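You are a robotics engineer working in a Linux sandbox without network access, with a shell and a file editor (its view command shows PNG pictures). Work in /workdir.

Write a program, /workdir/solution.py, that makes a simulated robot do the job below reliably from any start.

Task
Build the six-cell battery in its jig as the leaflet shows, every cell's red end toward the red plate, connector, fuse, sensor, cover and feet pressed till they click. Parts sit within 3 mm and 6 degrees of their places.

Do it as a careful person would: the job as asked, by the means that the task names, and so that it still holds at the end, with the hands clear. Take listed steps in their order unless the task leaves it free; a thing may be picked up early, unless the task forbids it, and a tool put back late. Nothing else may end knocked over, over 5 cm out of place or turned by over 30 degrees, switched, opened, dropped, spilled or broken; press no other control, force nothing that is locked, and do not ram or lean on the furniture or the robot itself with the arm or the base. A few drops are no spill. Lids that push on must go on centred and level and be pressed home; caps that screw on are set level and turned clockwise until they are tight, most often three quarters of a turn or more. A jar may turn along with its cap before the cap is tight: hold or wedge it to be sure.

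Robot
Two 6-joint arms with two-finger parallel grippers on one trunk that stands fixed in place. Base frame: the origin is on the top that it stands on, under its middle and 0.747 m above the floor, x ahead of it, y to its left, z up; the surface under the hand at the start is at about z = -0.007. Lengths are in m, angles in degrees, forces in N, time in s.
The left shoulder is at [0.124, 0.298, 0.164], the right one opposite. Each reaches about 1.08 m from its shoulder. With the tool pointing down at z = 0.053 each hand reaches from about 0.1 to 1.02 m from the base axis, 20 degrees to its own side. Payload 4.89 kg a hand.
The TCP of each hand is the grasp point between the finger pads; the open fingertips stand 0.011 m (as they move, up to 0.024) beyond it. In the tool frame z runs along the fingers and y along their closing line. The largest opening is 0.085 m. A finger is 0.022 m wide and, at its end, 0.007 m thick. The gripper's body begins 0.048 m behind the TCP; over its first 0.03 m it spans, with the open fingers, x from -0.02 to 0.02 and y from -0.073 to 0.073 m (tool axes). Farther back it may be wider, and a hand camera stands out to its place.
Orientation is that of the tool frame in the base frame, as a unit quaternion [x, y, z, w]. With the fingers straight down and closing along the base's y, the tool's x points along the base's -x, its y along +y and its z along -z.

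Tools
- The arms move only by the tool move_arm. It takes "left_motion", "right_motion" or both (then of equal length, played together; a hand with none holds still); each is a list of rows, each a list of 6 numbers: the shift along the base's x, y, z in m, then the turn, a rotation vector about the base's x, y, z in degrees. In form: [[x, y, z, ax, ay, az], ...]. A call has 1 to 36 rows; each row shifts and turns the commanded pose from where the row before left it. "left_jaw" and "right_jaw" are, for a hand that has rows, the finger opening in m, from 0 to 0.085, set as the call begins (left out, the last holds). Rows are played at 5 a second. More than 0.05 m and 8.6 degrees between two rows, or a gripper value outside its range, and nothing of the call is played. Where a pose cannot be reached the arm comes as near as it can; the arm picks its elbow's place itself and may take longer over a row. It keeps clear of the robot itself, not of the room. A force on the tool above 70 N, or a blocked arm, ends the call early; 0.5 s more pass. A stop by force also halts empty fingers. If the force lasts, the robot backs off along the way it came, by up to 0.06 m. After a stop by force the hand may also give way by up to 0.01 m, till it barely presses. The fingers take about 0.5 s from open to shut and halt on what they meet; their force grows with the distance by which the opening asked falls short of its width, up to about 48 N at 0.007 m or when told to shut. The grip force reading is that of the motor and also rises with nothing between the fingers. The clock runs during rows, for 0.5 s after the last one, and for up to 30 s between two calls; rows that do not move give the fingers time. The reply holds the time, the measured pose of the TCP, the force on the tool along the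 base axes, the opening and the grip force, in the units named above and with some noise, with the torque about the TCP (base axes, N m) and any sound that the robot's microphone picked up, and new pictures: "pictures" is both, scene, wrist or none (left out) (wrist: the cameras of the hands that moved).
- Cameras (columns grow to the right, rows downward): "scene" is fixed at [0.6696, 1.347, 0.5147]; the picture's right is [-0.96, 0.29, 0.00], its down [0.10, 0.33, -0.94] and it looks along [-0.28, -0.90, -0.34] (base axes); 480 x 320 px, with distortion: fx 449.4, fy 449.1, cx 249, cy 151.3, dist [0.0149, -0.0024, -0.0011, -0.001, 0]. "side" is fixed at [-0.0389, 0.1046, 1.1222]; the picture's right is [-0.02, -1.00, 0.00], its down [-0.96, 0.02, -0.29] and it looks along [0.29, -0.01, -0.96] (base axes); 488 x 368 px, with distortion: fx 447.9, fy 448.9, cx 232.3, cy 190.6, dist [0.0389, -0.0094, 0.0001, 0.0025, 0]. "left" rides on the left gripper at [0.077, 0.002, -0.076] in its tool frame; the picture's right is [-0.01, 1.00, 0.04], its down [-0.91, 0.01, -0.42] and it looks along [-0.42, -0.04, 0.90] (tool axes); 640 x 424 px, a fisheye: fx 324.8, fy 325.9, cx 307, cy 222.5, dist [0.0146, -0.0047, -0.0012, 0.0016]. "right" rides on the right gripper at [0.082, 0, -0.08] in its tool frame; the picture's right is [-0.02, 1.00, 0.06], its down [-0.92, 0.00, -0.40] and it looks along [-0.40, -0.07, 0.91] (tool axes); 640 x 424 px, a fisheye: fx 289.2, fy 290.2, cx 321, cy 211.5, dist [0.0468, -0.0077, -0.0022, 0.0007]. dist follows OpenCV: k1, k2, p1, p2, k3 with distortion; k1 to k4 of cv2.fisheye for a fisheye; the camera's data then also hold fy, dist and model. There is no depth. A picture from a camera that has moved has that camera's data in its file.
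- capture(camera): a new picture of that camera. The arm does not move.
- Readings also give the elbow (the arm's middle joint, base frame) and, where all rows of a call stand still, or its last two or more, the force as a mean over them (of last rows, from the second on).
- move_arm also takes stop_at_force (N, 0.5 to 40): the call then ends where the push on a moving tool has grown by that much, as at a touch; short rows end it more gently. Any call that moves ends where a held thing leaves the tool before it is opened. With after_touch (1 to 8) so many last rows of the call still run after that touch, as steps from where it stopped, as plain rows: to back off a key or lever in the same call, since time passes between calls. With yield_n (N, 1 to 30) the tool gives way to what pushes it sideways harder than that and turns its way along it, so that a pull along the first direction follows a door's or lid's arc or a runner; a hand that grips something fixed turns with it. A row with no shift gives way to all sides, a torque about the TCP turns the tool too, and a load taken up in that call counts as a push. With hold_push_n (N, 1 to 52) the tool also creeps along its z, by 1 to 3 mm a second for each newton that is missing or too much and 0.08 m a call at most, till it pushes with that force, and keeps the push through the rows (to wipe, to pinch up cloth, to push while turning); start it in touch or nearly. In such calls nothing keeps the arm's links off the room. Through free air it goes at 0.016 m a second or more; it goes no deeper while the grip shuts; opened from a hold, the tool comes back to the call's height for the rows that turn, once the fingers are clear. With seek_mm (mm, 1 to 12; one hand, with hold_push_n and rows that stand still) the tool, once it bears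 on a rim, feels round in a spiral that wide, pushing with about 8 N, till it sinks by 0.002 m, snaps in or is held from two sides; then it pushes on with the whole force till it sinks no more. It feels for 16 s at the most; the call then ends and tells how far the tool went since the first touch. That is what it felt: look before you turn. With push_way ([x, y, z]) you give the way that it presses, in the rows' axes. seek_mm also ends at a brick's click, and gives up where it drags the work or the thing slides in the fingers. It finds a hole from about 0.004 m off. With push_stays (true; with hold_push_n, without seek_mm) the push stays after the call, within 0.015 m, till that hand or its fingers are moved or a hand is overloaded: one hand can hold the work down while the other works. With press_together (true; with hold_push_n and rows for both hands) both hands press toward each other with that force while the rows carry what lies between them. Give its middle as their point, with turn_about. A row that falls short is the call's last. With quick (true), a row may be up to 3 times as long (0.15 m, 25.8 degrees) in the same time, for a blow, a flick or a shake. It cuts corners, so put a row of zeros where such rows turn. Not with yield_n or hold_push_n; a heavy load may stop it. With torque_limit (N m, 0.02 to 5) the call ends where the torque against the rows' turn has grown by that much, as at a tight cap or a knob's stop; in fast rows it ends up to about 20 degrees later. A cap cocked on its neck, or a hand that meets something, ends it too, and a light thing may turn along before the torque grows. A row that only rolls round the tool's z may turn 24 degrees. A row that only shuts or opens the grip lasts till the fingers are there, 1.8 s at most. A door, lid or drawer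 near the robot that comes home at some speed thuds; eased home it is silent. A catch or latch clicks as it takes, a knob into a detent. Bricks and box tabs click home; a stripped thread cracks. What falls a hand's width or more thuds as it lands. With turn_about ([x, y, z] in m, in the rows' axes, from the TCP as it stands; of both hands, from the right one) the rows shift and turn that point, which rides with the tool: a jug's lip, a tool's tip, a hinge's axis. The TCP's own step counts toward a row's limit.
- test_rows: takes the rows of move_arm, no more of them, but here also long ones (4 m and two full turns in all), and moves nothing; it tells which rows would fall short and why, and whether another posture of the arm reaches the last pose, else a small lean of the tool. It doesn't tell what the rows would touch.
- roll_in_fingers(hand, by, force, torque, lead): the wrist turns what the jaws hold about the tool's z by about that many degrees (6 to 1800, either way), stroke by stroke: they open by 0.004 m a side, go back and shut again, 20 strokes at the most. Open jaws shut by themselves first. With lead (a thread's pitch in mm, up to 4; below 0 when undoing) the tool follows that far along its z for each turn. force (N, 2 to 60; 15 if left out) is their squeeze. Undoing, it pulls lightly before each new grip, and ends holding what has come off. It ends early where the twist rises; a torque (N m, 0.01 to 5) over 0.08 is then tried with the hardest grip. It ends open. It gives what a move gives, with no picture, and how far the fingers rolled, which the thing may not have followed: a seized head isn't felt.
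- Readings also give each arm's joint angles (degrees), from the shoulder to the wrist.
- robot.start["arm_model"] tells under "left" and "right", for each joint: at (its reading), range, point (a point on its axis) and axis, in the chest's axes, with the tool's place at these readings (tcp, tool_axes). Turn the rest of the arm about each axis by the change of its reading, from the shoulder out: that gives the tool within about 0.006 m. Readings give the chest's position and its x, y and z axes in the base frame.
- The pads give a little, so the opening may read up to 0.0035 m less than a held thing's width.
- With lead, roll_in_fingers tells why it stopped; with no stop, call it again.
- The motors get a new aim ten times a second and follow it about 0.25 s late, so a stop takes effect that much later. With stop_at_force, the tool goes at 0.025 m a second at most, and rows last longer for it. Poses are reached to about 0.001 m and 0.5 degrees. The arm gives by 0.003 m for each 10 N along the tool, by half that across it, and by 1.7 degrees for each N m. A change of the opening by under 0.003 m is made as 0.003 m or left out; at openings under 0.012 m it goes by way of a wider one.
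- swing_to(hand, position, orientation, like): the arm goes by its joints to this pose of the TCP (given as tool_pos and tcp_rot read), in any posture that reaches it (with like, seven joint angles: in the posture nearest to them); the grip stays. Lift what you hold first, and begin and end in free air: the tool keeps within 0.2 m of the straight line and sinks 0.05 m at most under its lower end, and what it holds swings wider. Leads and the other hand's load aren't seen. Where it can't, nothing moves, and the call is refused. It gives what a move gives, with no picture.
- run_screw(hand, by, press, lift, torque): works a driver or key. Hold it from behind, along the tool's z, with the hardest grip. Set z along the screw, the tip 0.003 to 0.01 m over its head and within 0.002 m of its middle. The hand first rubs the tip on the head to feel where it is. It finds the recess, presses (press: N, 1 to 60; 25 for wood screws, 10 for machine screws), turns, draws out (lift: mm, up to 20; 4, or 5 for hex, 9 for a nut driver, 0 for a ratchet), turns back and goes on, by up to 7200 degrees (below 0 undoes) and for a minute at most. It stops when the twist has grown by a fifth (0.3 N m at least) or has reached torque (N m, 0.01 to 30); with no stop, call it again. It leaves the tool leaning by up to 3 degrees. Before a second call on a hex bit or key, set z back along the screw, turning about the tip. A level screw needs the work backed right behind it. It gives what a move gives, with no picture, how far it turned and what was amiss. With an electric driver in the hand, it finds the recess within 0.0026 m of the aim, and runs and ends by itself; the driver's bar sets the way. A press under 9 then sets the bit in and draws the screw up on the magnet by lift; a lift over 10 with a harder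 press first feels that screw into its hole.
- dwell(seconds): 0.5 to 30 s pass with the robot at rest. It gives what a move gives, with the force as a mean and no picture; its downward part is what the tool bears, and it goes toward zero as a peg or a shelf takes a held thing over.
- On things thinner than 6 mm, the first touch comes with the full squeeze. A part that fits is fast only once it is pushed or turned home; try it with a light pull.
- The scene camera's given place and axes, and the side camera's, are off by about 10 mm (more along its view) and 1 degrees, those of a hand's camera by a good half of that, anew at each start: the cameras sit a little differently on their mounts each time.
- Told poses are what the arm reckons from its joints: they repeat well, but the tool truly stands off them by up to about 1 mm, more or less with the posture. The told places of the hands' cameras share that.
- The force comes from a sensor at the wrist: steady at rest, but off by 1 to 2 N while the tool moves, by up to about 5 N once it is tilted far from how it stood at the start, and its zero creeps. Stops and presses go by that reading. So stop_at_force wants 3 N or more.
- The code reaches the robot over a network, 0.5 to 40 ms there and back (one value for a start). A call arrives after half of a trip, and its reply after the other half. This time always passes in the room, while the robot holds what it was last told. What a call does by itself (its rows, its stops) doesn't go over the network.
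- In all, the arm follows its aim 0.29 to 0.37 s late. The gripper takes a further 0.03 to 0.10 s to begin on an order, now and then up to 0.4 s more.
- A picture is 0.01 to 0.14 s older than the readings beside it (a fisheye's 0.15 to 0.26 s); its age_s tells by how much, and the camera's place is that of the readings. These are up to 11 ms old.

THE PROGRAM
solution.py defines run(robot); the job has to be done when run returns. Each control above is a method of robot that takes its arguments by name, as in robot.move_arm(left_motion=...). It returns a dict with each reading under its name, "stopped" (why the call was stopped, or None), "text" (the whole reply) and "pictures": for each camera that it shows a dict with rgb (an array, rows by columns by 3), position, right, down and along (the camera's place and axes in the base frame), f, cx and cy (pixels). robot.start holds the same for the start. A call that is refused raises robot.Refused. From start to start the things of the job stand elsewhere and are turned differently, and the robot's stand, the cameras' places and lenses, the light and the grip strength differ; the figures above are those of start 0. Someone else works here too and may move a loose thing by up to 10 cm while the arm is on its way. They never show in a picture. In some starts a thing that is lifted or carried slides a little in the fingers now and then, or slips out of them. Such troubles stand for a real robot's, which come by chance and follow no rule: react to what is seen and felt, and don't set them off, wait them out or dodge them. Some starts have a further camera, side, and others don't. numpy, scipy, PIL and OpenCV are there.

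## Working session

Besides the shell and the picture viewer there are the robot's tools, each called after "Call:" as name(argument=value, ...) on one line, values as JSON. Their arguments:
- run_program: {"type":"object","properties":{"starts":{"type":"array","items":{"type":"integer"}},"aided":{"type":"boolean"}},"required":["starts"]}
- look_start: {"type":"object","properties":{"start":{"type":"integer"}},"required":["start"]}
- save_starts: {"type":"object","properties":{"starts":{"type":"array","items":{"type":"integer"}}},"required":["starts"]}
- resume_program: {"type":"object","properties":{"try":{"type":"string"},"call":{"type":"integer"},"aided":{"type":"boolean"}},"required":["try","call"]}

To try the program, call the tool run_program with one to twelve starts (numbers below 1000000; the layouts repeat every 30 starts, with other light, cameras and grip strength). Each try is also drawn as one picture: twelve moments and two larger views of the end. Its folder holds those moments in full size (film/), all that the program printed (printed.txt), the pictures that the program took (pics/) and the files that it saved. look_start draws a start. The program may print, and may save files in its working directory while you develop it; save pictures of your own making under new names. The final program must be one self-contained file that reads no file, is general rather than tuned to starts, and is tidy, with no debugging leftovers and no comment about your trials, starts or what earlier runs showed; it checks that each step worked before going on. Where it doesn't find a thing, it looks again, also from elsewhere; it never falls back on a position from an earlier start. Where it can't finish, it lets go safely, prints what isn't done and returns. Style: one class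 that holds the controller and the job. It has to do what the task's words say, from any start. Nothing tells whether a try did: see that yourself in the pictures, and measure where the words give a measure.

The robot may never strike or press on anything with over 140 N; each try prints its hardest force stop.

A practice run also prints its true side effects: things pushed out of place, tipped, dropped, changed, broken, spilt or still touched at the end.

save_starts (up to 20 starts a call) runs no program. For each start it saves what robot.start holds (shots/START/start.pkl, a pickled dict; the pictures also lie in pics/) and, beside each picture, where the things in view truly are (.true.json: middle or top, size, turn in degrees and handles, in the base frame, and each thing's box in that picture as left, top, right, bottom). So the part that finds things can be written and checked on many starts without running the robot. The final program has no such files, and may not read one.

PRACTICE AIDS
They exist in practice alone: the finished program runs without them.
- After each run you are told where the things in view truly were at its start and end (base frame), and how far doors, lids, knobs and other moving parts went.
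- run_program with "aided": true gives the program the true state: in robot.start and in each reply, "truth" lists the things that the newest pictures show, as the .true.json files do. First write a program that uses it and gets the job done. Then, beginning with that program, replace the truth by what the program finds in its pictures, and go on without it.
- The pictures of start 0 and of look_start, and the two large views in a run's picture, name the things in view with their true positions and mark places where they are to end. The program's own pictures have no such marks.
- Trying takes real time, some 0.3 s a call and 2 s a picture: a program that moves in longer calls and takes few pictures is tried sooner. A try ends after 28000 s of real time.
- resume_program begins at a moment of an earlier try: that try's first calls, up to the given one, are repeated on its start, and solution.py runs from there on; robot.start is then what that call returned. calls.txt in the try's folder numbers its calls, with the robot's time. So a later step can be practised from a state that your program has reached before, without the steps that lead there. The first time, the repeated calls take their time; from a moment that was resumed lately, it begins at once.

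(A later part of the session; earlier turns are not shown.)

View /workdir/v/x.png

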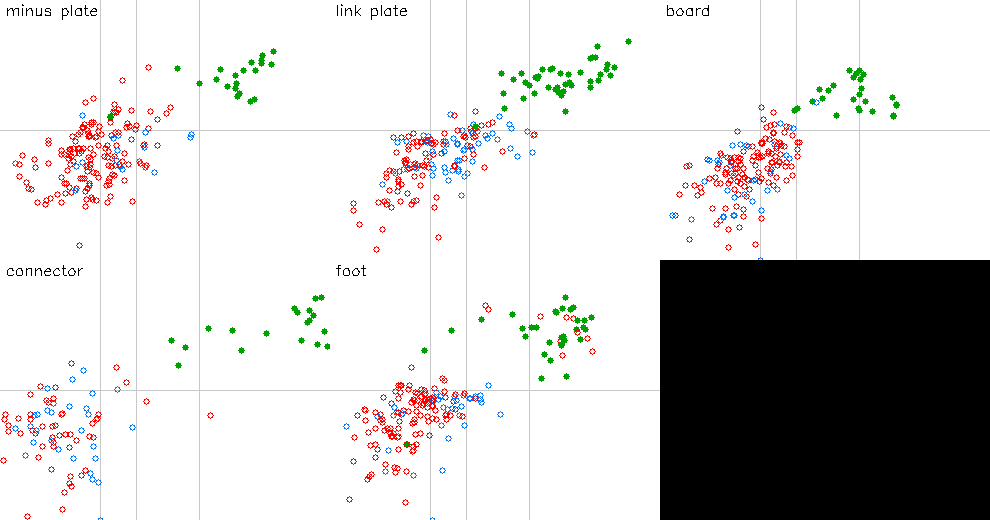

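```bash
cd /workdir && sed -n 1,14p src/f_bench.py; sed -n 95,120p src/f_bench.py; grep -n "share" src/*.py | grep -v "a_kin\|b_shape\|h_plan" | cut -c1-170; grep -n "def frame_view" -A22 src/d_vis.py;  grep -n "def sample" -A8 src/d_vis.py; grep -n "\.image\|\.shades\|\.grain\|\.lit" src/*.py | cut -c1-150
```

```text
    # ------------------------------------------------------------ the bench

    def learn_camera(self, views):
        """Notes one camera's place on its hand, its rays, and its colour cast as the fingers show it."""
        hand, (rows, columns) = views[0].hand, views[0].clear.shape
        lenses = np.array([inverse(view.tool) @ view.told for view in views])
        self.lens[hand] = pose(lenses[:, :3, 3].mean(0), Rotation.from_matrix(lenses[:, :3, :3]).mean().as_matrix())
        self.rays[hand] = sight_lines(views[0], np.dstack(np.meshgrid(range(columns), range(rows)))).astype(np.float32)
        knuckle = lattice(10, (48, 62), (-45, -32), 1.5) * MM
        greys = [np.median(sample(cv2.blur(view.image, (3, 3)), project(view, placed(view.tool, knuckle * [1, side, 1]))), 0)
                 for view in views for side in (1, -1)]
        self.balance[hand] = np.float32(np.median([(grey[1] + 1) / (grey + 1) for grey in greys], 0) * [1, 1, 0.96])

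        return True

    def map_bench(self, views):
        """Finds the table, the trays and the leaflet round the jig, and maps their heights and colours."""
        bench = shifted(self.jig, -JIG_HEIGHT * EZ)
        outlines = [self.green_only(view) for view in views]
        chart, spots = self.top_view(outlines, lambda view: 1 - 2.0 * (view.image[..., 0] > 100), self.level)
        local = placed(inverse(bench), spots)

        def fitted(model, guess, shown, spread, windows):
            def frame(values):
                return scaled(nudged(guess, np.r_[values[:2], 0, 0, 0, values[2]]), 1 + values[3] / 100)
            shown = [view for view in shown if np.linalg.norm((view.camera - guess)[:2, 3]) < 0.38]
            return frame(fit_edges(lambda values: [(view, view.camera, model, frame(values), ()) for view in shown], spread, windows)[0])

        behind = (np.abs(local[..., 0]) < 0.25) & (np.abs(local[..., 1] - 0.29) < 0.08)
        stand = self.find_slab(chart, spots, behind, np.array([204, 85]), heading(bench[:3, 0]) + np.arange(-12, 13, 3))
        leaflet = leaflet_model()
        stand = fitted(leaflet, stand @ pose(-0.085 * EY), outlines, (10, 10, 2, 4), (16, 10, 5, 3))
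        fixtures = [(JIG, jig_model(), scaled(shifted(bench, JIG_HEIGHT * EZ), self.scale)), (0, leaflet, scaled(stand, 1.02))]
        for hand, size in (("left", 1.0), ("right", self.scale)):
            tray, guess = tray_model(hand), scaled(bench @ pose((-0.315 * SIDE[hand], 0.035, TRAY_HEIGHT)), size)
            fixtures.append((TRAY, tray, fitted(tray, guess, views, (3, 3, 0.1, 0.1), (6, 4, 2))))
        table = build_model([("green", block(640, (-380, 425), (-30, 0)))], piece=100)
        plinth = build_model([("black", block(103, 94, (-12, 0)))], piece=100)
        self.ground = np.full(MAP_SHAPE, self.level, np.float32)
src/d_vis.py:63:    for pixel, share in zip(project(view, points[ahead]), (radii / ranges)[ahead]):
src/d_vis.py:64:        cv2.circle(view.clear, tuple(map(int, pixel)), int(1.05 * view.focal[0] * np.arcsin(min(share, 0.7))), 0, -1)
src/d_vis.py:128:    parameters and, for each entry, the share of its edges that the picture bears out.
src/d_vis.py:228:    """For a stack of poses: the evidence for the model there, and its share of the most there could be."""
src/g_find.py:40:                merit, share = pose_scores(model, trials, views)
src/g_find.py:41:                if step < 0.7 and share.max() < 0:
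src/g_find.py:70:            for (frame, support, odds), evidence, share in zip(fits, *pose_scores(model, np.array([fit[0] for fit in fits]), views)):
src/g_find.py:71:                found.append(Record(kind=kind, frame=frame, evidence=evidence * support * odds, share=share, support=support, seat=None, presses=0))
src/g_find.py:101:            part.share *= 0.4 ** sum(name == kind.name and np.linalg.norm(part.frame[:3, 3] - place) < 0.015 for name, place in self.dismissed)
src/g_find.py:113:                     if part.share > min(least, 0.12)]
src/g_find.py:123:            merits = np.array([[part.share * part.evidence / group[0].evidence if part else 0
src/g_find.py:174:        if found.share < (0.12 if part.presses or self.seat_under(found) is None else 0.02):
51:def frame_view(view, mount, margin=2):
52-    """Sets a view's camera pose and marks the pixels that are lit and not taken up by the robot."""
53-    view.camera = view.told @ mount
54-    circle = np.linalg.norm(project(view, turn(EY, 63) @ EZ, pose()) - view.centre)
55-    view.lit = cv2.circle(np.zeros(view.image.shape[:2], np.uint8), tuple(map(int, view.centre)), int(circle), 1, -1)
56-    view.lit = np.pad(view.lit[4:-4, 4:-4], 4)
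57-    view.clear = view.lit.copy()
58-    for _, corners in gripper_solids(view.opening):
59-        blank_out(view, placed(view.tool, corners * MM), margin)
60-    points, radii = robot_balls(view.hand, view.tool, view.other)
61-    ranges = np.linalg.norm(points - view.camera[:3, 3], axis=1)
62-    ahead = (points - view.camera[:3, 3]) @ view.camera[:3, 2] > 0.1 * ranges
63-    for pixel, share in zip(project(view, points[ahead]), (radii / ranges)[ahead]):
64-        cv2.circle(view.clear, tuple(map(int, pixel)), int(1.05 * view.focal[0] * np.arcsin(min(share, 0.7))), 0, -1)
65-    return view
66-
67-
68-def visible_edges(model, eye):
69-    """Which edge pieces face an eye that is given in the model's frame."""
70-    first, second = dot(eye - model.middles, model.firsts) > 0, dot(eye - model.middles, model.seconds) > 0
71-    return np.where(model.smooth, first != second, first | second)
72-
73-
27:def sample(image, pixels, mode=cv2.INTER_LINEAR):
28-    """The image's values at pixels of any shape; zero outside it."""
29-    flat = pixels.reshape(-1, 2)
30-    grid = np.zeros((len(flat) // 1024 + 1, 1024, 2), np.float32)
31-    grid.reshape(-1, 2)[:len(flat)] = flat
32-    values = cv2.remap(image, grid, None, mode).reshape((-1,) + image.shape[2:])
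33-    return values[:len(flat)].reshape(pixels.shape[:-1] + image.shape[2:])
34-
35-
src/d_vis.py:55:    view.lit = cv2.circle(np.zeros(view.image.shape[:2], np.uint8), tuple(map(int, view.centre)), int(circle), 1, -1)
src/d_vis.py:56:    view.lit = np.pad(view.lit[4:-4, 4:-4], 4)
src/d_vis.py:57:    view.clear = view.lit.copy()
src/d_vis.py:110:    profile = sample(view.image, pixels, cv2.INTER_CUBIC).mean(1)
src/d_vis.py:189:    image = cv2.GaussianBlur(view.image, (0, 0), 0.8)
src/d_vis.py:190:    view.shades = cv2.cvtColor(image * balance + 4, cv2.COLOR_RGB2HSV)
src/d_vis.py:191:    bleached = (image.max(-1) > 220) & (view.shades[..., 1] < 0.17) | (image.min(-1) > 220)
src/d_vis.py:192:    view.shades[bleached, :2] = COLOURS["cream"][0], 0.11
src/d_vis.py:193:    green, value, plain = greenness(image * balance), view.shades[..., 2], (view.clear > 0) & ~busy
src/d_vis.py:199:    for ground, typical in ((TABLE, green > 0.04), (TRAY, (value > 0.68 * white) & (view.shades[..., 1] < 0.2)),
src/d_vis.py:200:                            (JIG, green < -0.04), (PLINTH, (value < 0.6) & (view.shades[..., 1] < 0.25))):
src/d_vis.py:209:    vivid = np.max([likeness(name, view.shades[busy]) for name in ("blue", "yellow")], 0) ** 4
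src/d_vis.py:214:    view.grain = np.dstack([dot(across, across) - dot(down, down), 2 * dot(across, down)])
src/d_vis.py:215:    view.grain /= (cv2.dilate(energy, np.ones((3, 3))) + 0.06)[..., None]
src/d_vis.py:223:    view.odd[here] *= 1 - np.max([likeness(name, view.shades[here], light) for name in model.colours for light in (SIDE_LIGHT, 1)], 0
src/d_vis.py:243:        (u, v), grain = unit(ahead - pixels).T, sample(view.grain, pixels)
src/d_vis.py:262:        view.image, view.shades, view.odd, view.sure, view.clear, view.grain))
src/d_vis.py:276:    ink, *bare = (np.log(sample(view.image, project(view, placed(frame, patch + shifts))) + 25).mean(1) @ sign.tint for patch in sign
src/f_bench.py:11:        greys = [np.median(sample(cv2.blur(view.image, (3, 3)), project(view, placed(view.tool, knuckle * [1, side, 1]))), 0)
src/f_bench.py:44:        green = np.clip(greenness(cv2.blur(view.image, (3, 3)) * self.balance[view.hand]), 0.01, 0.09)
src/f_bench.py:49:            red, green, blue = cv2.split(view.image * self.balance[view.hand])
src/f_bench.py:62:        fingers = [altered(own[0], image=np.mean([view.image for view in own], 0), clear=own[0].lit, told=self.lens[hand])
src/f_bench.py:101:        chart, spots = self.top_view(outlines, lambda view: 1 - 2.0 * (view.image[..., 0] > 100), self.level)
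src/g_find.py:85:            like = np.maximum(likeness(kind.colour, view.shades), likeness(kind.colour, view.shades, SIDE_LIGHT))
src/g_find.py:86:            return like * np.maximum(view.odd, 0.7 * dot(view.grain, view.grain) * view.sure * view.bench)
```

```bash
cd /workdir && wc -l src/*.py && ls
```

```text
   232 src/a_kin.py
   178 src/b_shape.py
   132 src/c_parts.py
   277 src/d_vis.py
   258 src/e_robot.py
   188 src/f_bench.py
   221 src/g_find.py
   142 src/h_plan.py
   315 src/i_job.py
  1943 total
__pycache__
all_src.py
cal.pkl
cal0.npy
cal2.pkl
cal3.pkl
cases
cs.py
dev.py
ed.py
ev.py
jig0.npy
lg.sh
mk.sh
mkcases.py
mkload.py
mont.py
old
par.sh
pics
probes
rep.sh
runs
rv.py
sc.py
shell0.npy
shots
show.py
sl.py
solution.py
src
start0
sv.py
t1.py
t2.py
t3.py
t_bench.py
t_cand.py
t_dg.py
t_ex.py
t_find.py
t_kind.py
t_let.py
t_let2.py
t_let3.py
t_load.py
t_mem.py
t_plan.py
t_route.py
t_stress.py
t_sup.py
tail.py
truth.py
v
vw.py
```

```bash
cd /workdir && wc -c src/*.py && cat src/a_kin.py src/b_shape.py
```

```text
 10854 src/a_kin.py
 10339 src/b_shape.py
  9203 src/c_parts.py
 16027 src/d_vis.py
 15380 src/e_robot.py
 11785 src/f_bench.py
 14379 src/g_find.py
 10119 src/h_plan.py
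 17725 src/i_job.py
115811 total
"""Builds the six-cell battery in its jig with a two-armed robot.

The hand cameras are calibrated on the jig, the bench is surveyed, and every
part is located by fitting its edge model to close pictures.  Parts that can't
go straight to their seats are first moved, turned or stood up on a free spot.
Lengths are in metres and angles in degrees; part drawings are in millimetres.
"""
import contextlib
import itertools
import re
from types import SimpleNamespace as Record

import cv2
import numpy as np
from scipy import ndimage
from scipy.optimize import linear_sum_assignment
from scipy.spatial import ConvexHull
from scipy.spatial.transform import Rotation

# ---------------------------------------------------------------- geometry

MM = 0.001
EX, EY, EZ = np.eye(3)
DOWN = np.diag([-1.0, 1.0, -1.0])
CORNERS = np.array(list(itertools.product((-1.0, 1.0), repeat=3)))


def turn(axis, degrees=1.0):
    return Rotation.from_rotvec(np.radians(degrees) * np.asarray(axis, float)).as_matrix()


def turn_between(first, second):
    """The rotation vector, in degrees, that takes one pose's axes to another's."""
    return Rotation.from_matrix(second[:3, :3] @ first[:3, :3].T).as_rotvec(degrees=True)


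def pose(place=(0, 0, 0), axes=np.eye(3)):
    """A 4 x 4 pose, or a stack of them."""
    result = np.zeros(np.broadcast_shapes(np.shape(place)[:-1], np.shape(axes)[:-2]) + (4, 4))
    result[..., :3, :3], result[..., :3, 3], result[..., 3, 3] = axes, place, 1
    return result


def inverse(frame):
    return np.linalg.inv(frame)


def shifted(frame, shift):
    return pose(frame[..., :3, 3] + shift, frame[..., :3, :3])


def nudged(frame, step):
    """The pose shifted by step[:3] mm and turned about its origin by step[3:6] degrees."""
    return pose(frame[..., :3, 3] + step[..., :3] * MM, turn(step[..., 3:6]) @ frame[..., :3, :3])


def step_between(first, second):
    return np.r_[(second - first)[:3, 3] / MM, turn_between(first, second)]


def scaled(frame, factor):
    return frame * [factor, factor, factor, 1]


def placed(frame, points):
    origin = frame[:3, 3] if frame.ndim == 2 else frame[..., None, :3, 3]
    return np.asarray(points) @ np.swapaxes(frame[..., :3, :3], -1, -2) + origin


def unit(vector):
    return vector / (np.linalg.norm(vector, axis=-1, keepdims=True) + 1e-12)


def dot(first, second):
    return (first * second).sum(-1)


def heading(vector):
    return np.degrees(np.arctan2(vector[..., 1], vector[..., 0]))


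def wrapped(degrees):
    return (degrees + 180) % 360 - 180


def segment_gap(a0, a1, b0, b1):
    """The distance between segments a and b."""
    u, v, w = a1 - a0, b1 - b0, a0 - b0
    uu, uv, vv, uw, vw = dot(u, u) + 1e-12, dot(u, v), dot(v, v) + 1e-12, dot(u, w), dot(v, w)
    s = np.clip((uv * vw - vv * uw) / (uu * vv - uv * uv + 1e-15), 0, 1)
    t = np.clip((uv * s + vw) / vv, 0, 1)
    s = np.clip((uv * t - uw) / uu, 0, 1)
    return np.linalg.norm(w + u * s[..., None] - v * t[..., None], axis=-1)


def box_gap(points, frame, half):
    """The signed distance of points from a box."""
    excess = np.abs((points - frame[:3, 3]) @ frame[:3, :3]) - half
    return np.linalg.norm(np.maximum(excess, 0), axis=-1) + np.minimum(excess.max(-1), 0)


# ---------------------------------------------------------------- the arms

SIDE = {"left": 1.0, "right": -1.0}
OTHER = {"left": "right", "right": "left"}
BASE = {hand: np.array([0.06, 0.42 * side, 0.1638]) for hand, side in SIDE.items()}
UPPER_ARM, FOREARM, WRIST_OFFSET, WRIST_LINK, TOOL_LENGTH = 0.425, 0.392, 0.134, 0.1, 0.242
JOINT_LOW = np.array([-165, -90, 14, -60, 22, -171])
JOINT_HIGH = np.array([165, 108, 161, 268, 158, 171])
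LINK_RADII = np.array([0.071, 0.063, 0.041, 0.06, 0.035, 0.041, 0.036, 0.038, 0.014, 0.007, 0.006, 0.006])
LINK_BULK = np.array([0.079, 0.065, 0.05, 0.06, 0.045, 0.048, 0.048, 0.045, 0.022, 0.03, 0.013, 0.013])
POST = np.array([[[[0, 0, -0.05], [0, 0, 0.034]], [[0.052, 0, 0.098], [-0.09, 0, 0.098]], [[0, 0, 0.094], [-0.158, 0, 0.8]]]])
POST_RADII, POST_BULK = np.array([0.031, 0.005, 0.0]), np.array([0.057, 0.031, 0.025])
SELF_MARGIN, ARMS_APART = 0.025, 0.065
PARK_JOINTS = [(pan, -24, 78, 54, 90, 0) for pan in (0, -30, -65, 35, -100, 70)]
ROW_UNITS = np.array([MM, MM, MM, 1, 1, 1])
WIDEST = 0.085
PAD_WIDTH, PAD_THICKNESS, PAD_LENGTH = 0.022, 0.0075, 0.0375


def tip_reach(opening):
    """How far the fingertips stand beyond the TCP."""
    return np.interp(opening, (0, 0.008, 0.018, 0.026, 0.035, 0.045, 0.055, 0.063, 0.07, 0.078, 0.0853),
                     (0.0241, 0.0243, 0.0242, 0.0238, 0.023, 0.0217, 0.0198, 0.0179, 0.0159, 0.0132, 0.0104))


def arm_state(hand, tools, opening=WIDEST):
    """Joint angles and link segments of an arm, elbow up, for a stack of tool poses."""
    tools = np.asarray(tools).reshape(-1, 4, 4)
    side, base = SIDE[hand], BASE[hand]
    x, y, z, tcp = (tools[:, :3, k] for k in range(4))
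    wrist3 = tcp - TOOL_LENGTH * z
    radius = np.maximum(np.linalg.norm((wrist3 - base)[:, :2], axis=1), WRIST_OFFSET)
    pan = np.radians(heading(wrist3 - base)) + side * np.arcsin(WRIST_OFFSET / radius)
    ahead = np.stack([np.cos(pan), np.sin(pan), 0 * pan], 1)
    inward = side * np.cross(ahead, EZ)
    pitch = np.arctan2(-dot(z, ahead), -z[:, 2])
    link = ahead * np.cos(pitch)[:, None] - EZ * np.sin(pitch)[:, None]
    wrist2 = wrist3 - WRIST_LINK * link
    out, up = dot(wrist2 - base, ahead), (wrist2 - base)[:, 2]
    bend = np.arccos(np.clip((out ** 2 + up ** 2 - UPPER_ARM ** 2 - FOREARM ** 2) / (2 * UPPER_ARM * FOREARM), -1, 1))
    lift = np.arctan2(out, up) - np.arctan2(FOREARM * np.sin(bend), UPPER_ARM + FOREARM * np.cos(bend))
    swing = np.arccos(np.clip(dot(z, inward), -1, 1))
    roll = np.arctan2(side * dot(np.cross(link, x), z), -dot(link, x))
    joints = np.degrees(np.stack([-side * pan, lift, bend, lift + bend - pitch, swing, roll], 1))
    root = np.broadcast_to(base, tcp.shape)
    elbow = root + UPPER_ARM * (ahead * np.sin(lift)[:, None] + EZ * np.cos(lift)[:, None])
    spread = (opening / 2 + 0.002) * y
    knuckles = 0.057 * y
    tip = tcp + (tip_reach(opening) - 0.008) * z
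    links = [(root - 0.16 * EZ, root + 0.02 * EZ),
             (root + 0.038 * inward, root + 0.158 * inward),
             (root + 0.138 * inward, elbow + 0.138 * inward),
             (elbow + 0.027 * inward, elbow + 0.147 * inward),
             (elbow + 0.007 * inward, wrist2 - 0.127 * inward),
             (wrist2 - 0.147 * inward, wrist2 - 0.007 * inward),
             (wrist2 - 0.02 * link, wrist3),
             (wrist3 - 0.02 * z, tcp - 0.09 * z),
             (tcp - 0.057 * z - knuckles, tcp - 0.057 * z + knuckles),
             (tcp - 0.1 * z + 0.04 * x, tcp - 0.098 * z + 0.082 * x),
             (tcp - 0.03 * z + spread, tip + spread),
             (tcp - 0.03 * z - spread, tip - spread)]
    return joints, np.array(links).transpose(2, 0, 1, 3)


def tool_poses(hand, joints):
    """The tool poses for a stack of joint angles."""
    side = SIDE[hand]
    pan, lift, bend, wrist, swing, roll = np.radians(joints).T[..., None]
    ahead = EX * np.cos(pan) - side * EY * np.sin(pan)
    inward, pitch = side * np.cross(ahead, EZ), lift + bend - wrist
    link = ahead * np.cos(pitch) - EZ * np.sin(pitch)
    z = inward * np.cos(swing) - np.sin(swing) * (ahead * np.sin(pitch) + EZ * np.cos(pitch))
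    x = side * np.sin(roll) * np.cross(z, link) - link * np.cos(roll)
    place = (BASE[hand] + ahead * (UPPER_ARM * np.sin(lift) + FOREARM * np.sin(lift + bend))
             + EZ * (UPPER_ARM * np.cos(lift) + FOREARM * np.cos(lift + bend))
             + WRIST_OFFSET * inward + WRIST_LINK * link + TOOL_LENGTH * z)
    return pose(place, np.stack([x, np.cross(z, x), z], -1))


def link_gaps(links, radii, others, other_radii):
    """The gaps between each of a stack of arms' links and each of some other links."""
    gaps = segment_gap(links[:, :, None, 0], links[:, :, None, 1], others[:, None, :, 0], others[:, None, :, 1])
    return gaps - radii[:, None] - other_radii


def arm_gap(hand, tools, other_tools, opening=WIDEST):
    radii = LINK_RADII + 0.015 * np.isin(np.arange(12), (1, 2, 3))
    return link_gaps(arm_state(hand, tools, opening)[1][:, 2:], radii[2:], arm_state(OTHER[hand], other_tools)[1], radii).min((1, 2))


def posture_gap(hand, tools, other_tools):
    """How far apart, in degrees of the big joints, an arm's postures for tool poses are."""
    return np.abs((arm_state(hand, tools)[0][:, None] - arm_state(hand, other_tools)[0]) * (1, 1, 1, 0.4, 0.4, 0.15)).max(-1)


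def robot_clearance(hand, tools, other_tools, opening=WIDEST):
    """For each tool pose, the room left to the robot's own parts; negative out of reach."""
    joints, links = arm_state(hand, tools, opening)
    gap = np.min([link_gaps(links[:, 5:], LINK_RADII[5:], links[:, :3], LINK_RADII[:3]).min((1, 2)),
                  link_gaps(links[:, 3:], LINK_RADII[3:], POST, POST_RADII).min((1, 2)), arm_gap(hand, tools, other_tools, opening)], 0)
    return np.where(((joints > JOINT_LOW) & (joints < JOINT_HIGH)).all(1), gap - SELF_MARGIN, -1.0)


def robot_balls(hand, tool, other_tool):
    """Middles and radii of balls that fill what a hand's camera may see of the post and the arms."""
    links = np.vstack([POST[0], arm_state(hand, tool)[1][0, :6], arm_state(OTHER[hand], other_tool)[1][0]])
    return np.linspace(links[:, 0], links[:, 1], 12).reshape(-1, 3), np.tile(np.r_[POST_BULK, LINK_BULK[:6], LINK_BULK], 12)


def rows_through(start, targets):
    """The rows, rounded as the robot rounds them, that lead through poses; and the poses before and after each."""
    rows, poses = [], [start]
    for target in targets:
        count = max(np.linalg.norm((target - poses[-1])[:3, 3]) / 0.045, np.linalg.norm(turn_between(poses[-1], target)) / 8, 1)
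        for left in range(int(np.ceil(count)), 0, -1):
            step = (step_between(poses[-1], target) / left).round(1)
            rows.append((step * ROW_UNITS).tolist())
            poses.append(nudged(poses[-1], step))
    return rows, np.array(poses)


def arc(hand, start, goal):
    """Tool poses, about a row apart, along which the joints turn evenly and the height changes evenly."""
    ends = arm_state(hand, [start, goal])[0]
    path = tool_poses(hand, np.linspace(*ends, 40))
    twists = np.degrees(Rotation.from_matrix(path[1:, :3, :3] @ path[:-1, :3, :3].transpose(0, 2, 1)).magnitude())
    effort = np.r_[0, np.maximum(np.linalg.norm(np.diff(path[:, :3, 3], axis=0), axis=1) / 0.043, twists / 7.8).cumsum()]
    shares = np.interp(np.linspace(0, effort[-1], int(effort[-1]) + 2), effort, np.linspace(0, 1, 40))[1:-1]
    path = tool_poses(hand, ends[0] + shares[:, None] * (ends[1] - ends[0]))
    path[:, 2, 3] = start[2, 3] + shares * (goal[2, 3] - start[2, 3])
    return np.concatenate([path, [goal]])


# ---------------------------------------------------------------- solid models

MAP_CORNER, MAP_SHAPE = np.array([-0.3, -1.0]), (2000, 1300)


def block(xs, ys, zs, bevel=0.0):
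    """The corners of a box, bevelled round its bottom; a bare number spans both ways."""
    xs, ys = (np.array(span if np.ndim(span) else (-span, span), float) for span in (xs, ys))
    inset = np.array([bevel, -bevel]) / 2
    return np.array(list(itertools.product(xs, ys, (zs[0] + bevel, zs[1])))
                    + list(itertools.product(xs + inset, ys + inset, zs[:1])))


def drum(rings, along=2, sides=24):
    """The corners of a round solid, from the (place, radius) of its rings."""
    angles = np.arange(sides) * 2 * np.pi / sides
    points = [(radius * np.cos(a), radius * np.sin(a), place) for place, radius in rings for a in angles]
    return np.roll(points, along - 2, axis=1)


def outline(xs, ys, z):
    return np.array([(xs[i], ys[k], z) for i, k in ((0, 0), (1, 0), (1, 1), (0, 1), (0, 0))])


def lattice(xs, ys, zs, step):
    """Evenly spread points over three spans; a bare number is a single place."""
    lines = [np.linspace(*span, int(abs(span[1] - span[0]) / step) + 2) if np.ndim(span) else [span] for span in (xs, ys, zs)]
    return np.array(list(itertools.product(*lines)), float)


def inside(planes, points):
    return (points @ planes[:, :3].T + planes[:, 3]).max(-1) < 0


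def build_model(solids, marks=(), prints=(), scale=1.0, piece=4.0, faces=(np.eye(3),), origin=(0, 0, 0)):
    """Edge pieces and coloured surface points of a union of convex (colour, corners) solids.

    Marks are lines, and prints are (colour, outline) rectangles, drawn as on a top face
    and then turned onto each of the faces.  Only the first and the last colour are looked for.
    """
    hulls = [ConvexHull(corners) for _, corners in solids]
    planes = [np.unique(hull.equations.round(7), axis=0) for hull in hulls]
    patch = sum(hull.area for hull in hulls) / 160
    palette = solids[0][0], (prints or solids)[-1][0]
    pieces, samples = [], []
    chance = np.random.default_rng(0)

    def cut(start, end, fewest):
        count = max(int(np.linalg.norm(end - start) / piece + 0.6), fewest)
        return [(start + (end - start) * (k + 0.5) / count, (end - start) / count) for k in range(count)]

    for index, ((colour, corners), hull) in enumerate(zip(solids, hulls)):
        others = [(solids[k][0], planes[k]) for k in range(len(solids)) if k != index]
        for face, neighbours in enumerate(hull.neighbors):
            for k, neighbour in enumerate(neighbours):
                first, second = hull.equations[[face, neighbour], :3]
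                if neighbour < face or first @ second > 0.9999:
                    continue
                beside = 0.02 * unit(np.array([first - second, second - first])) + 0.002 * unit(first + second)
                for middle, span in cut(*corners[np.delete(hull.simplices[face], k)], 0):
                    buried = any(inside(other, np.vstack([middle + beside, middle + 0.02 * unit(first + second)])).all()
                                 or (name == colour and inside(other, middle + beside).any()) for name, other in others)
                    if not buried:
                        pieces.append((middle, span, first, second))
        triangles = corners[hull.simplices]
        areas = np.linalg.norm(np.cross(triangles[:, 1] - triangles[:, 0], triangles[:, 2] - triangles[:, 0]), axis=1) / 2
        for face in np.searchsorted(areas.cumsum(), np.arange(patch / 2, 0.999 * hull.area, patch)):
            point, normal = chance.dirichlet((1.3, 1.3, 1.3)) @ triangles[face], hull.equations[face, :3]
            printed = [name for name, rim in prints if normal[2] > 0.9 and (rim[0] < point)[:2].all() and (point < rim[2])[:2].all()]
            if colour in palette and not any(inside(other, point + 0.02 * normal) for _, other in others):
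                samples.append(((printed + [colour])[0], point, normal))
    for line, face in itertools.product(list(marks) + [rim for _, rim in prints], faces):
        for start, end in zip(line, line[1:]):
            pieces += [(face @ middle, face @ span, face @ EZ, face @ EZ) for middle, span in cut(start, end, 1)]
    size = scale * MM
    middles, spans, firsts, seconds = map(np.array, zip(*pieces))
    colours, points, normals = map(np.array, zip(*samples))
    bodies = [(corners - origin) * size for _, corners in solids]
    bend = dot(firsts, seconds)
    return Record(middles=(middles - origin) * size, spans=spans * size, firsts=firsts, seconds=seconds,
                  smooth=(bend > 0.85) & (bend < 0.9999), colours=palette,
                  tones=(colours != solids[0][0]).astype(int), points=(points - origin) * size,
                  normals=normals, patch=patch, bodies=bodies, corners=np.vstack(bodies), half=np.vstack(bodies).max(0),
                  planes=[np.c_[each[:, :3], (each[:, 3] + each[:, :3] @ origin) * size] for each in planes])


def with_edges(model, keep):
    return altered(model, **{name: vars(model)[name][keep] for name in ("middles", "spans", "firsts", "seconds", "smooth")})


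def stamp(relief, model, frame):
    """Raises a height map, with one cell to the millimetre, to the top of a model."""
    for corners, planes in zip(model.bodies, model.planes):
        cells = (placed(frame, corners)[:, :2] - MAP_CORNER) / MM
        (x0, y0), (x1, y1) = np.clip([cells.min(0), cells.max(0) + 2], 0, MAP_SHAPE[::-1]).astype(int)
        planes = planes @ np.linalg.inv(frame)
        spots = np.stack(np.meshgrid(np.arange(x0, x1), np.arange(y0, y1)), -1) * MM + MAP_CORNER
        rise = np.where(np.abs(planes[:, 2]) < 1e-6, 1e-6, planes[:, 2])
        heights = -(spots @ planes[:, :2].T + planes[:, 3]) / rise
        top, bottom = heights[..., rise > 0].min(-1), heights[..., rise < 0].max(-1)
        relief[y0:y1, x0:x1] = np.maximum(relief[y0:y1, x0:x1], np.where(top > bottom, top, -1))


def under(chart, points):
    """The values of a map of the bench under points."""
    cells = np.clip((points[..., :2] - MAP_CORNER) / MM + 0.5, 0, np.array(MAP_SHAPE[::-1]) - 1).astype(int)
    return chart[cells[..., 1], cells[..., 0]]


def widened(chart, reach):
    """The largest value within so many cells."""
    return cv2.dilate(chart, cv2.getStructuringElement(cv2.MORPH_ELLIPSE, (2 * reach + 1,) * 2))


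def gripper_solids(opening):
    """Pads, fingers, linkage and palm in the tool frame, in millimetres."""
    gap, tip = opening / 2 / MM, tip_reach(opening) / MM
    pad = block(11, (gap, gap + PAD_THICKNESS / MM), (tip - PAD_LENGTH / MM, tip))
    finger = np.vstack([block(7, (gap + 7, gap + 11.5), (tip - 8, tip - 7)), block(8, (gap + 7, gap + 15), (tip - 39, tip - 38))])
    linkage = np.vstack([block(15, (gap + 2, gap + 22), (tip - 40, tip - 38.5)), block(20, (0, 0.4 * gap + 57), (-75, tip - 62))])
    return [("black", corners * [1, side, 1]) for side in (1, -1) for corners in (pad, finger, linkage)] + [
        ("black", block(38, 45, (-100, -66)))]


def pad_model():
    """The lines that the hand camera sees on the pads of the open fingers."""
    lines = [np.roll(outline((44.22, 49.38), (-26.61, 7.78), 11), 1, axis=1),
             np.array([(8, 42.82, 11.01), (-11.03, 42.82, 11.01), (-11.03, 42.82, -20)])]
    face = turn(EY, 90)
    return build_model(gripper_solids(WIDEST)[-1:], [(line * [1, side, 1]) @ face for line in lines for side in (1, -1)], faces=[face])


def overlap(first, second, share=0.4, margin=2 * MM):
    """Whether that share of one of two parts would lie in the room that the other takes up."""
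    return any(np.mean(box_gap(placed(a.frame, a.kind.model.points), b.frame, b.kind.model.half) < margin) > share
               for a, b in ((first, second), (second, first)))


def gripper_points(*openings):
    """Points, in the tool frame, on whatever of the gripper may meet the bench first."""
    points = [lattice((-38, 38), (-45, 45), -66, 20)]
    for opening in openings:
        gap, tip = opening / 2 / MM, tip_reach(opening) / MM
        finger = np.vstack([lattice((-11, 11), (gap, gap + 7.5), tip, 4.5), lattice((-11, 11), (gap + 1, gap + 11), tip - 7, 8),
                            lattice((-11, 11), (gap + 1, gap + 12), tip - 18, 12), lattice((-15, 15), (gap + 2, gap + 22), tip - 38, 16),
                            lattice((-20, 20), 0.4 * gap + 57, tip - 62, 21)])
        points += [finger, finger * [1, -1, 1]]
    return np.vstack(points) * MM


def grasp_set(grips):
    """Tool poses in a part's frame, with their widths and merits; a group shares one orientation."""
    found = []
    leans = [0, 180] + [side * lean for side in (1, -1) for lean in (15, 30, 37, 45, 60, 75, 90, 105, 120, 135, 150)]
    for group, ((across, width, length, span, liking), flip, lean) in enumerate(itertools.product(grips, (0, 180), leans)):
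        axes = across @ turn(EY, lean) @ turn(EZ, flip) @ DOWN
        face = lattice((-length, length), 0, span, 0.7 * MM) @ across.T
        sideways, _, depth = (face @ axes).T
        wanted = min(min(2 * length, PAD_WIDTH) * np.ptp(span) * 0.75, 130 * MM * MM)
        for offset in MM * np.array([0, -2, 2, -4, 4, -6, 6, -8, 8, -10, 10, -13, 13, -20, 20, -30, 30, -45, 45]):
            strip = np.abs(sideways - offset) < PAD_WIDTH / 2 - MM
            for bite in MM * np.r_[3, 4, 4.6, 5.3, 6:10, 10.5:17:1.5] if strip.any() and abs(offset) < 1.5 * np.abs(sideways).max() else ():
                tip = depth[strip].min() + bite
                touched = strip & (depth < tip)
                share = touched.mean() * 2 * length * np.ptp(span) / wanted
                if share > 0.15 and (bite > 0.0045 or lean % 90 == 0):
                    merit = (liking + min(share, 1) ** 0.5 - 20 * abs(sideways[touched].mean() - offset)
                             - 12 * np.linalg.norm(face[touched, :2].mean(0)))
                    found.append((pose(axes @ (offset, 0, tip - tip_reach(width)), axes), width, merit, group))
    return Record(**dict(zip(("frames", "widths", "merits", "groups"), map(np.array, zip(*found)))))


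def headroom(relief, tools, points):
    """For each tool pose, how far the lowest of its points stays above a height map."""
    points = placed(tools, points)
    return (points[..., 2] - under(relief, points)).min(-1)
```

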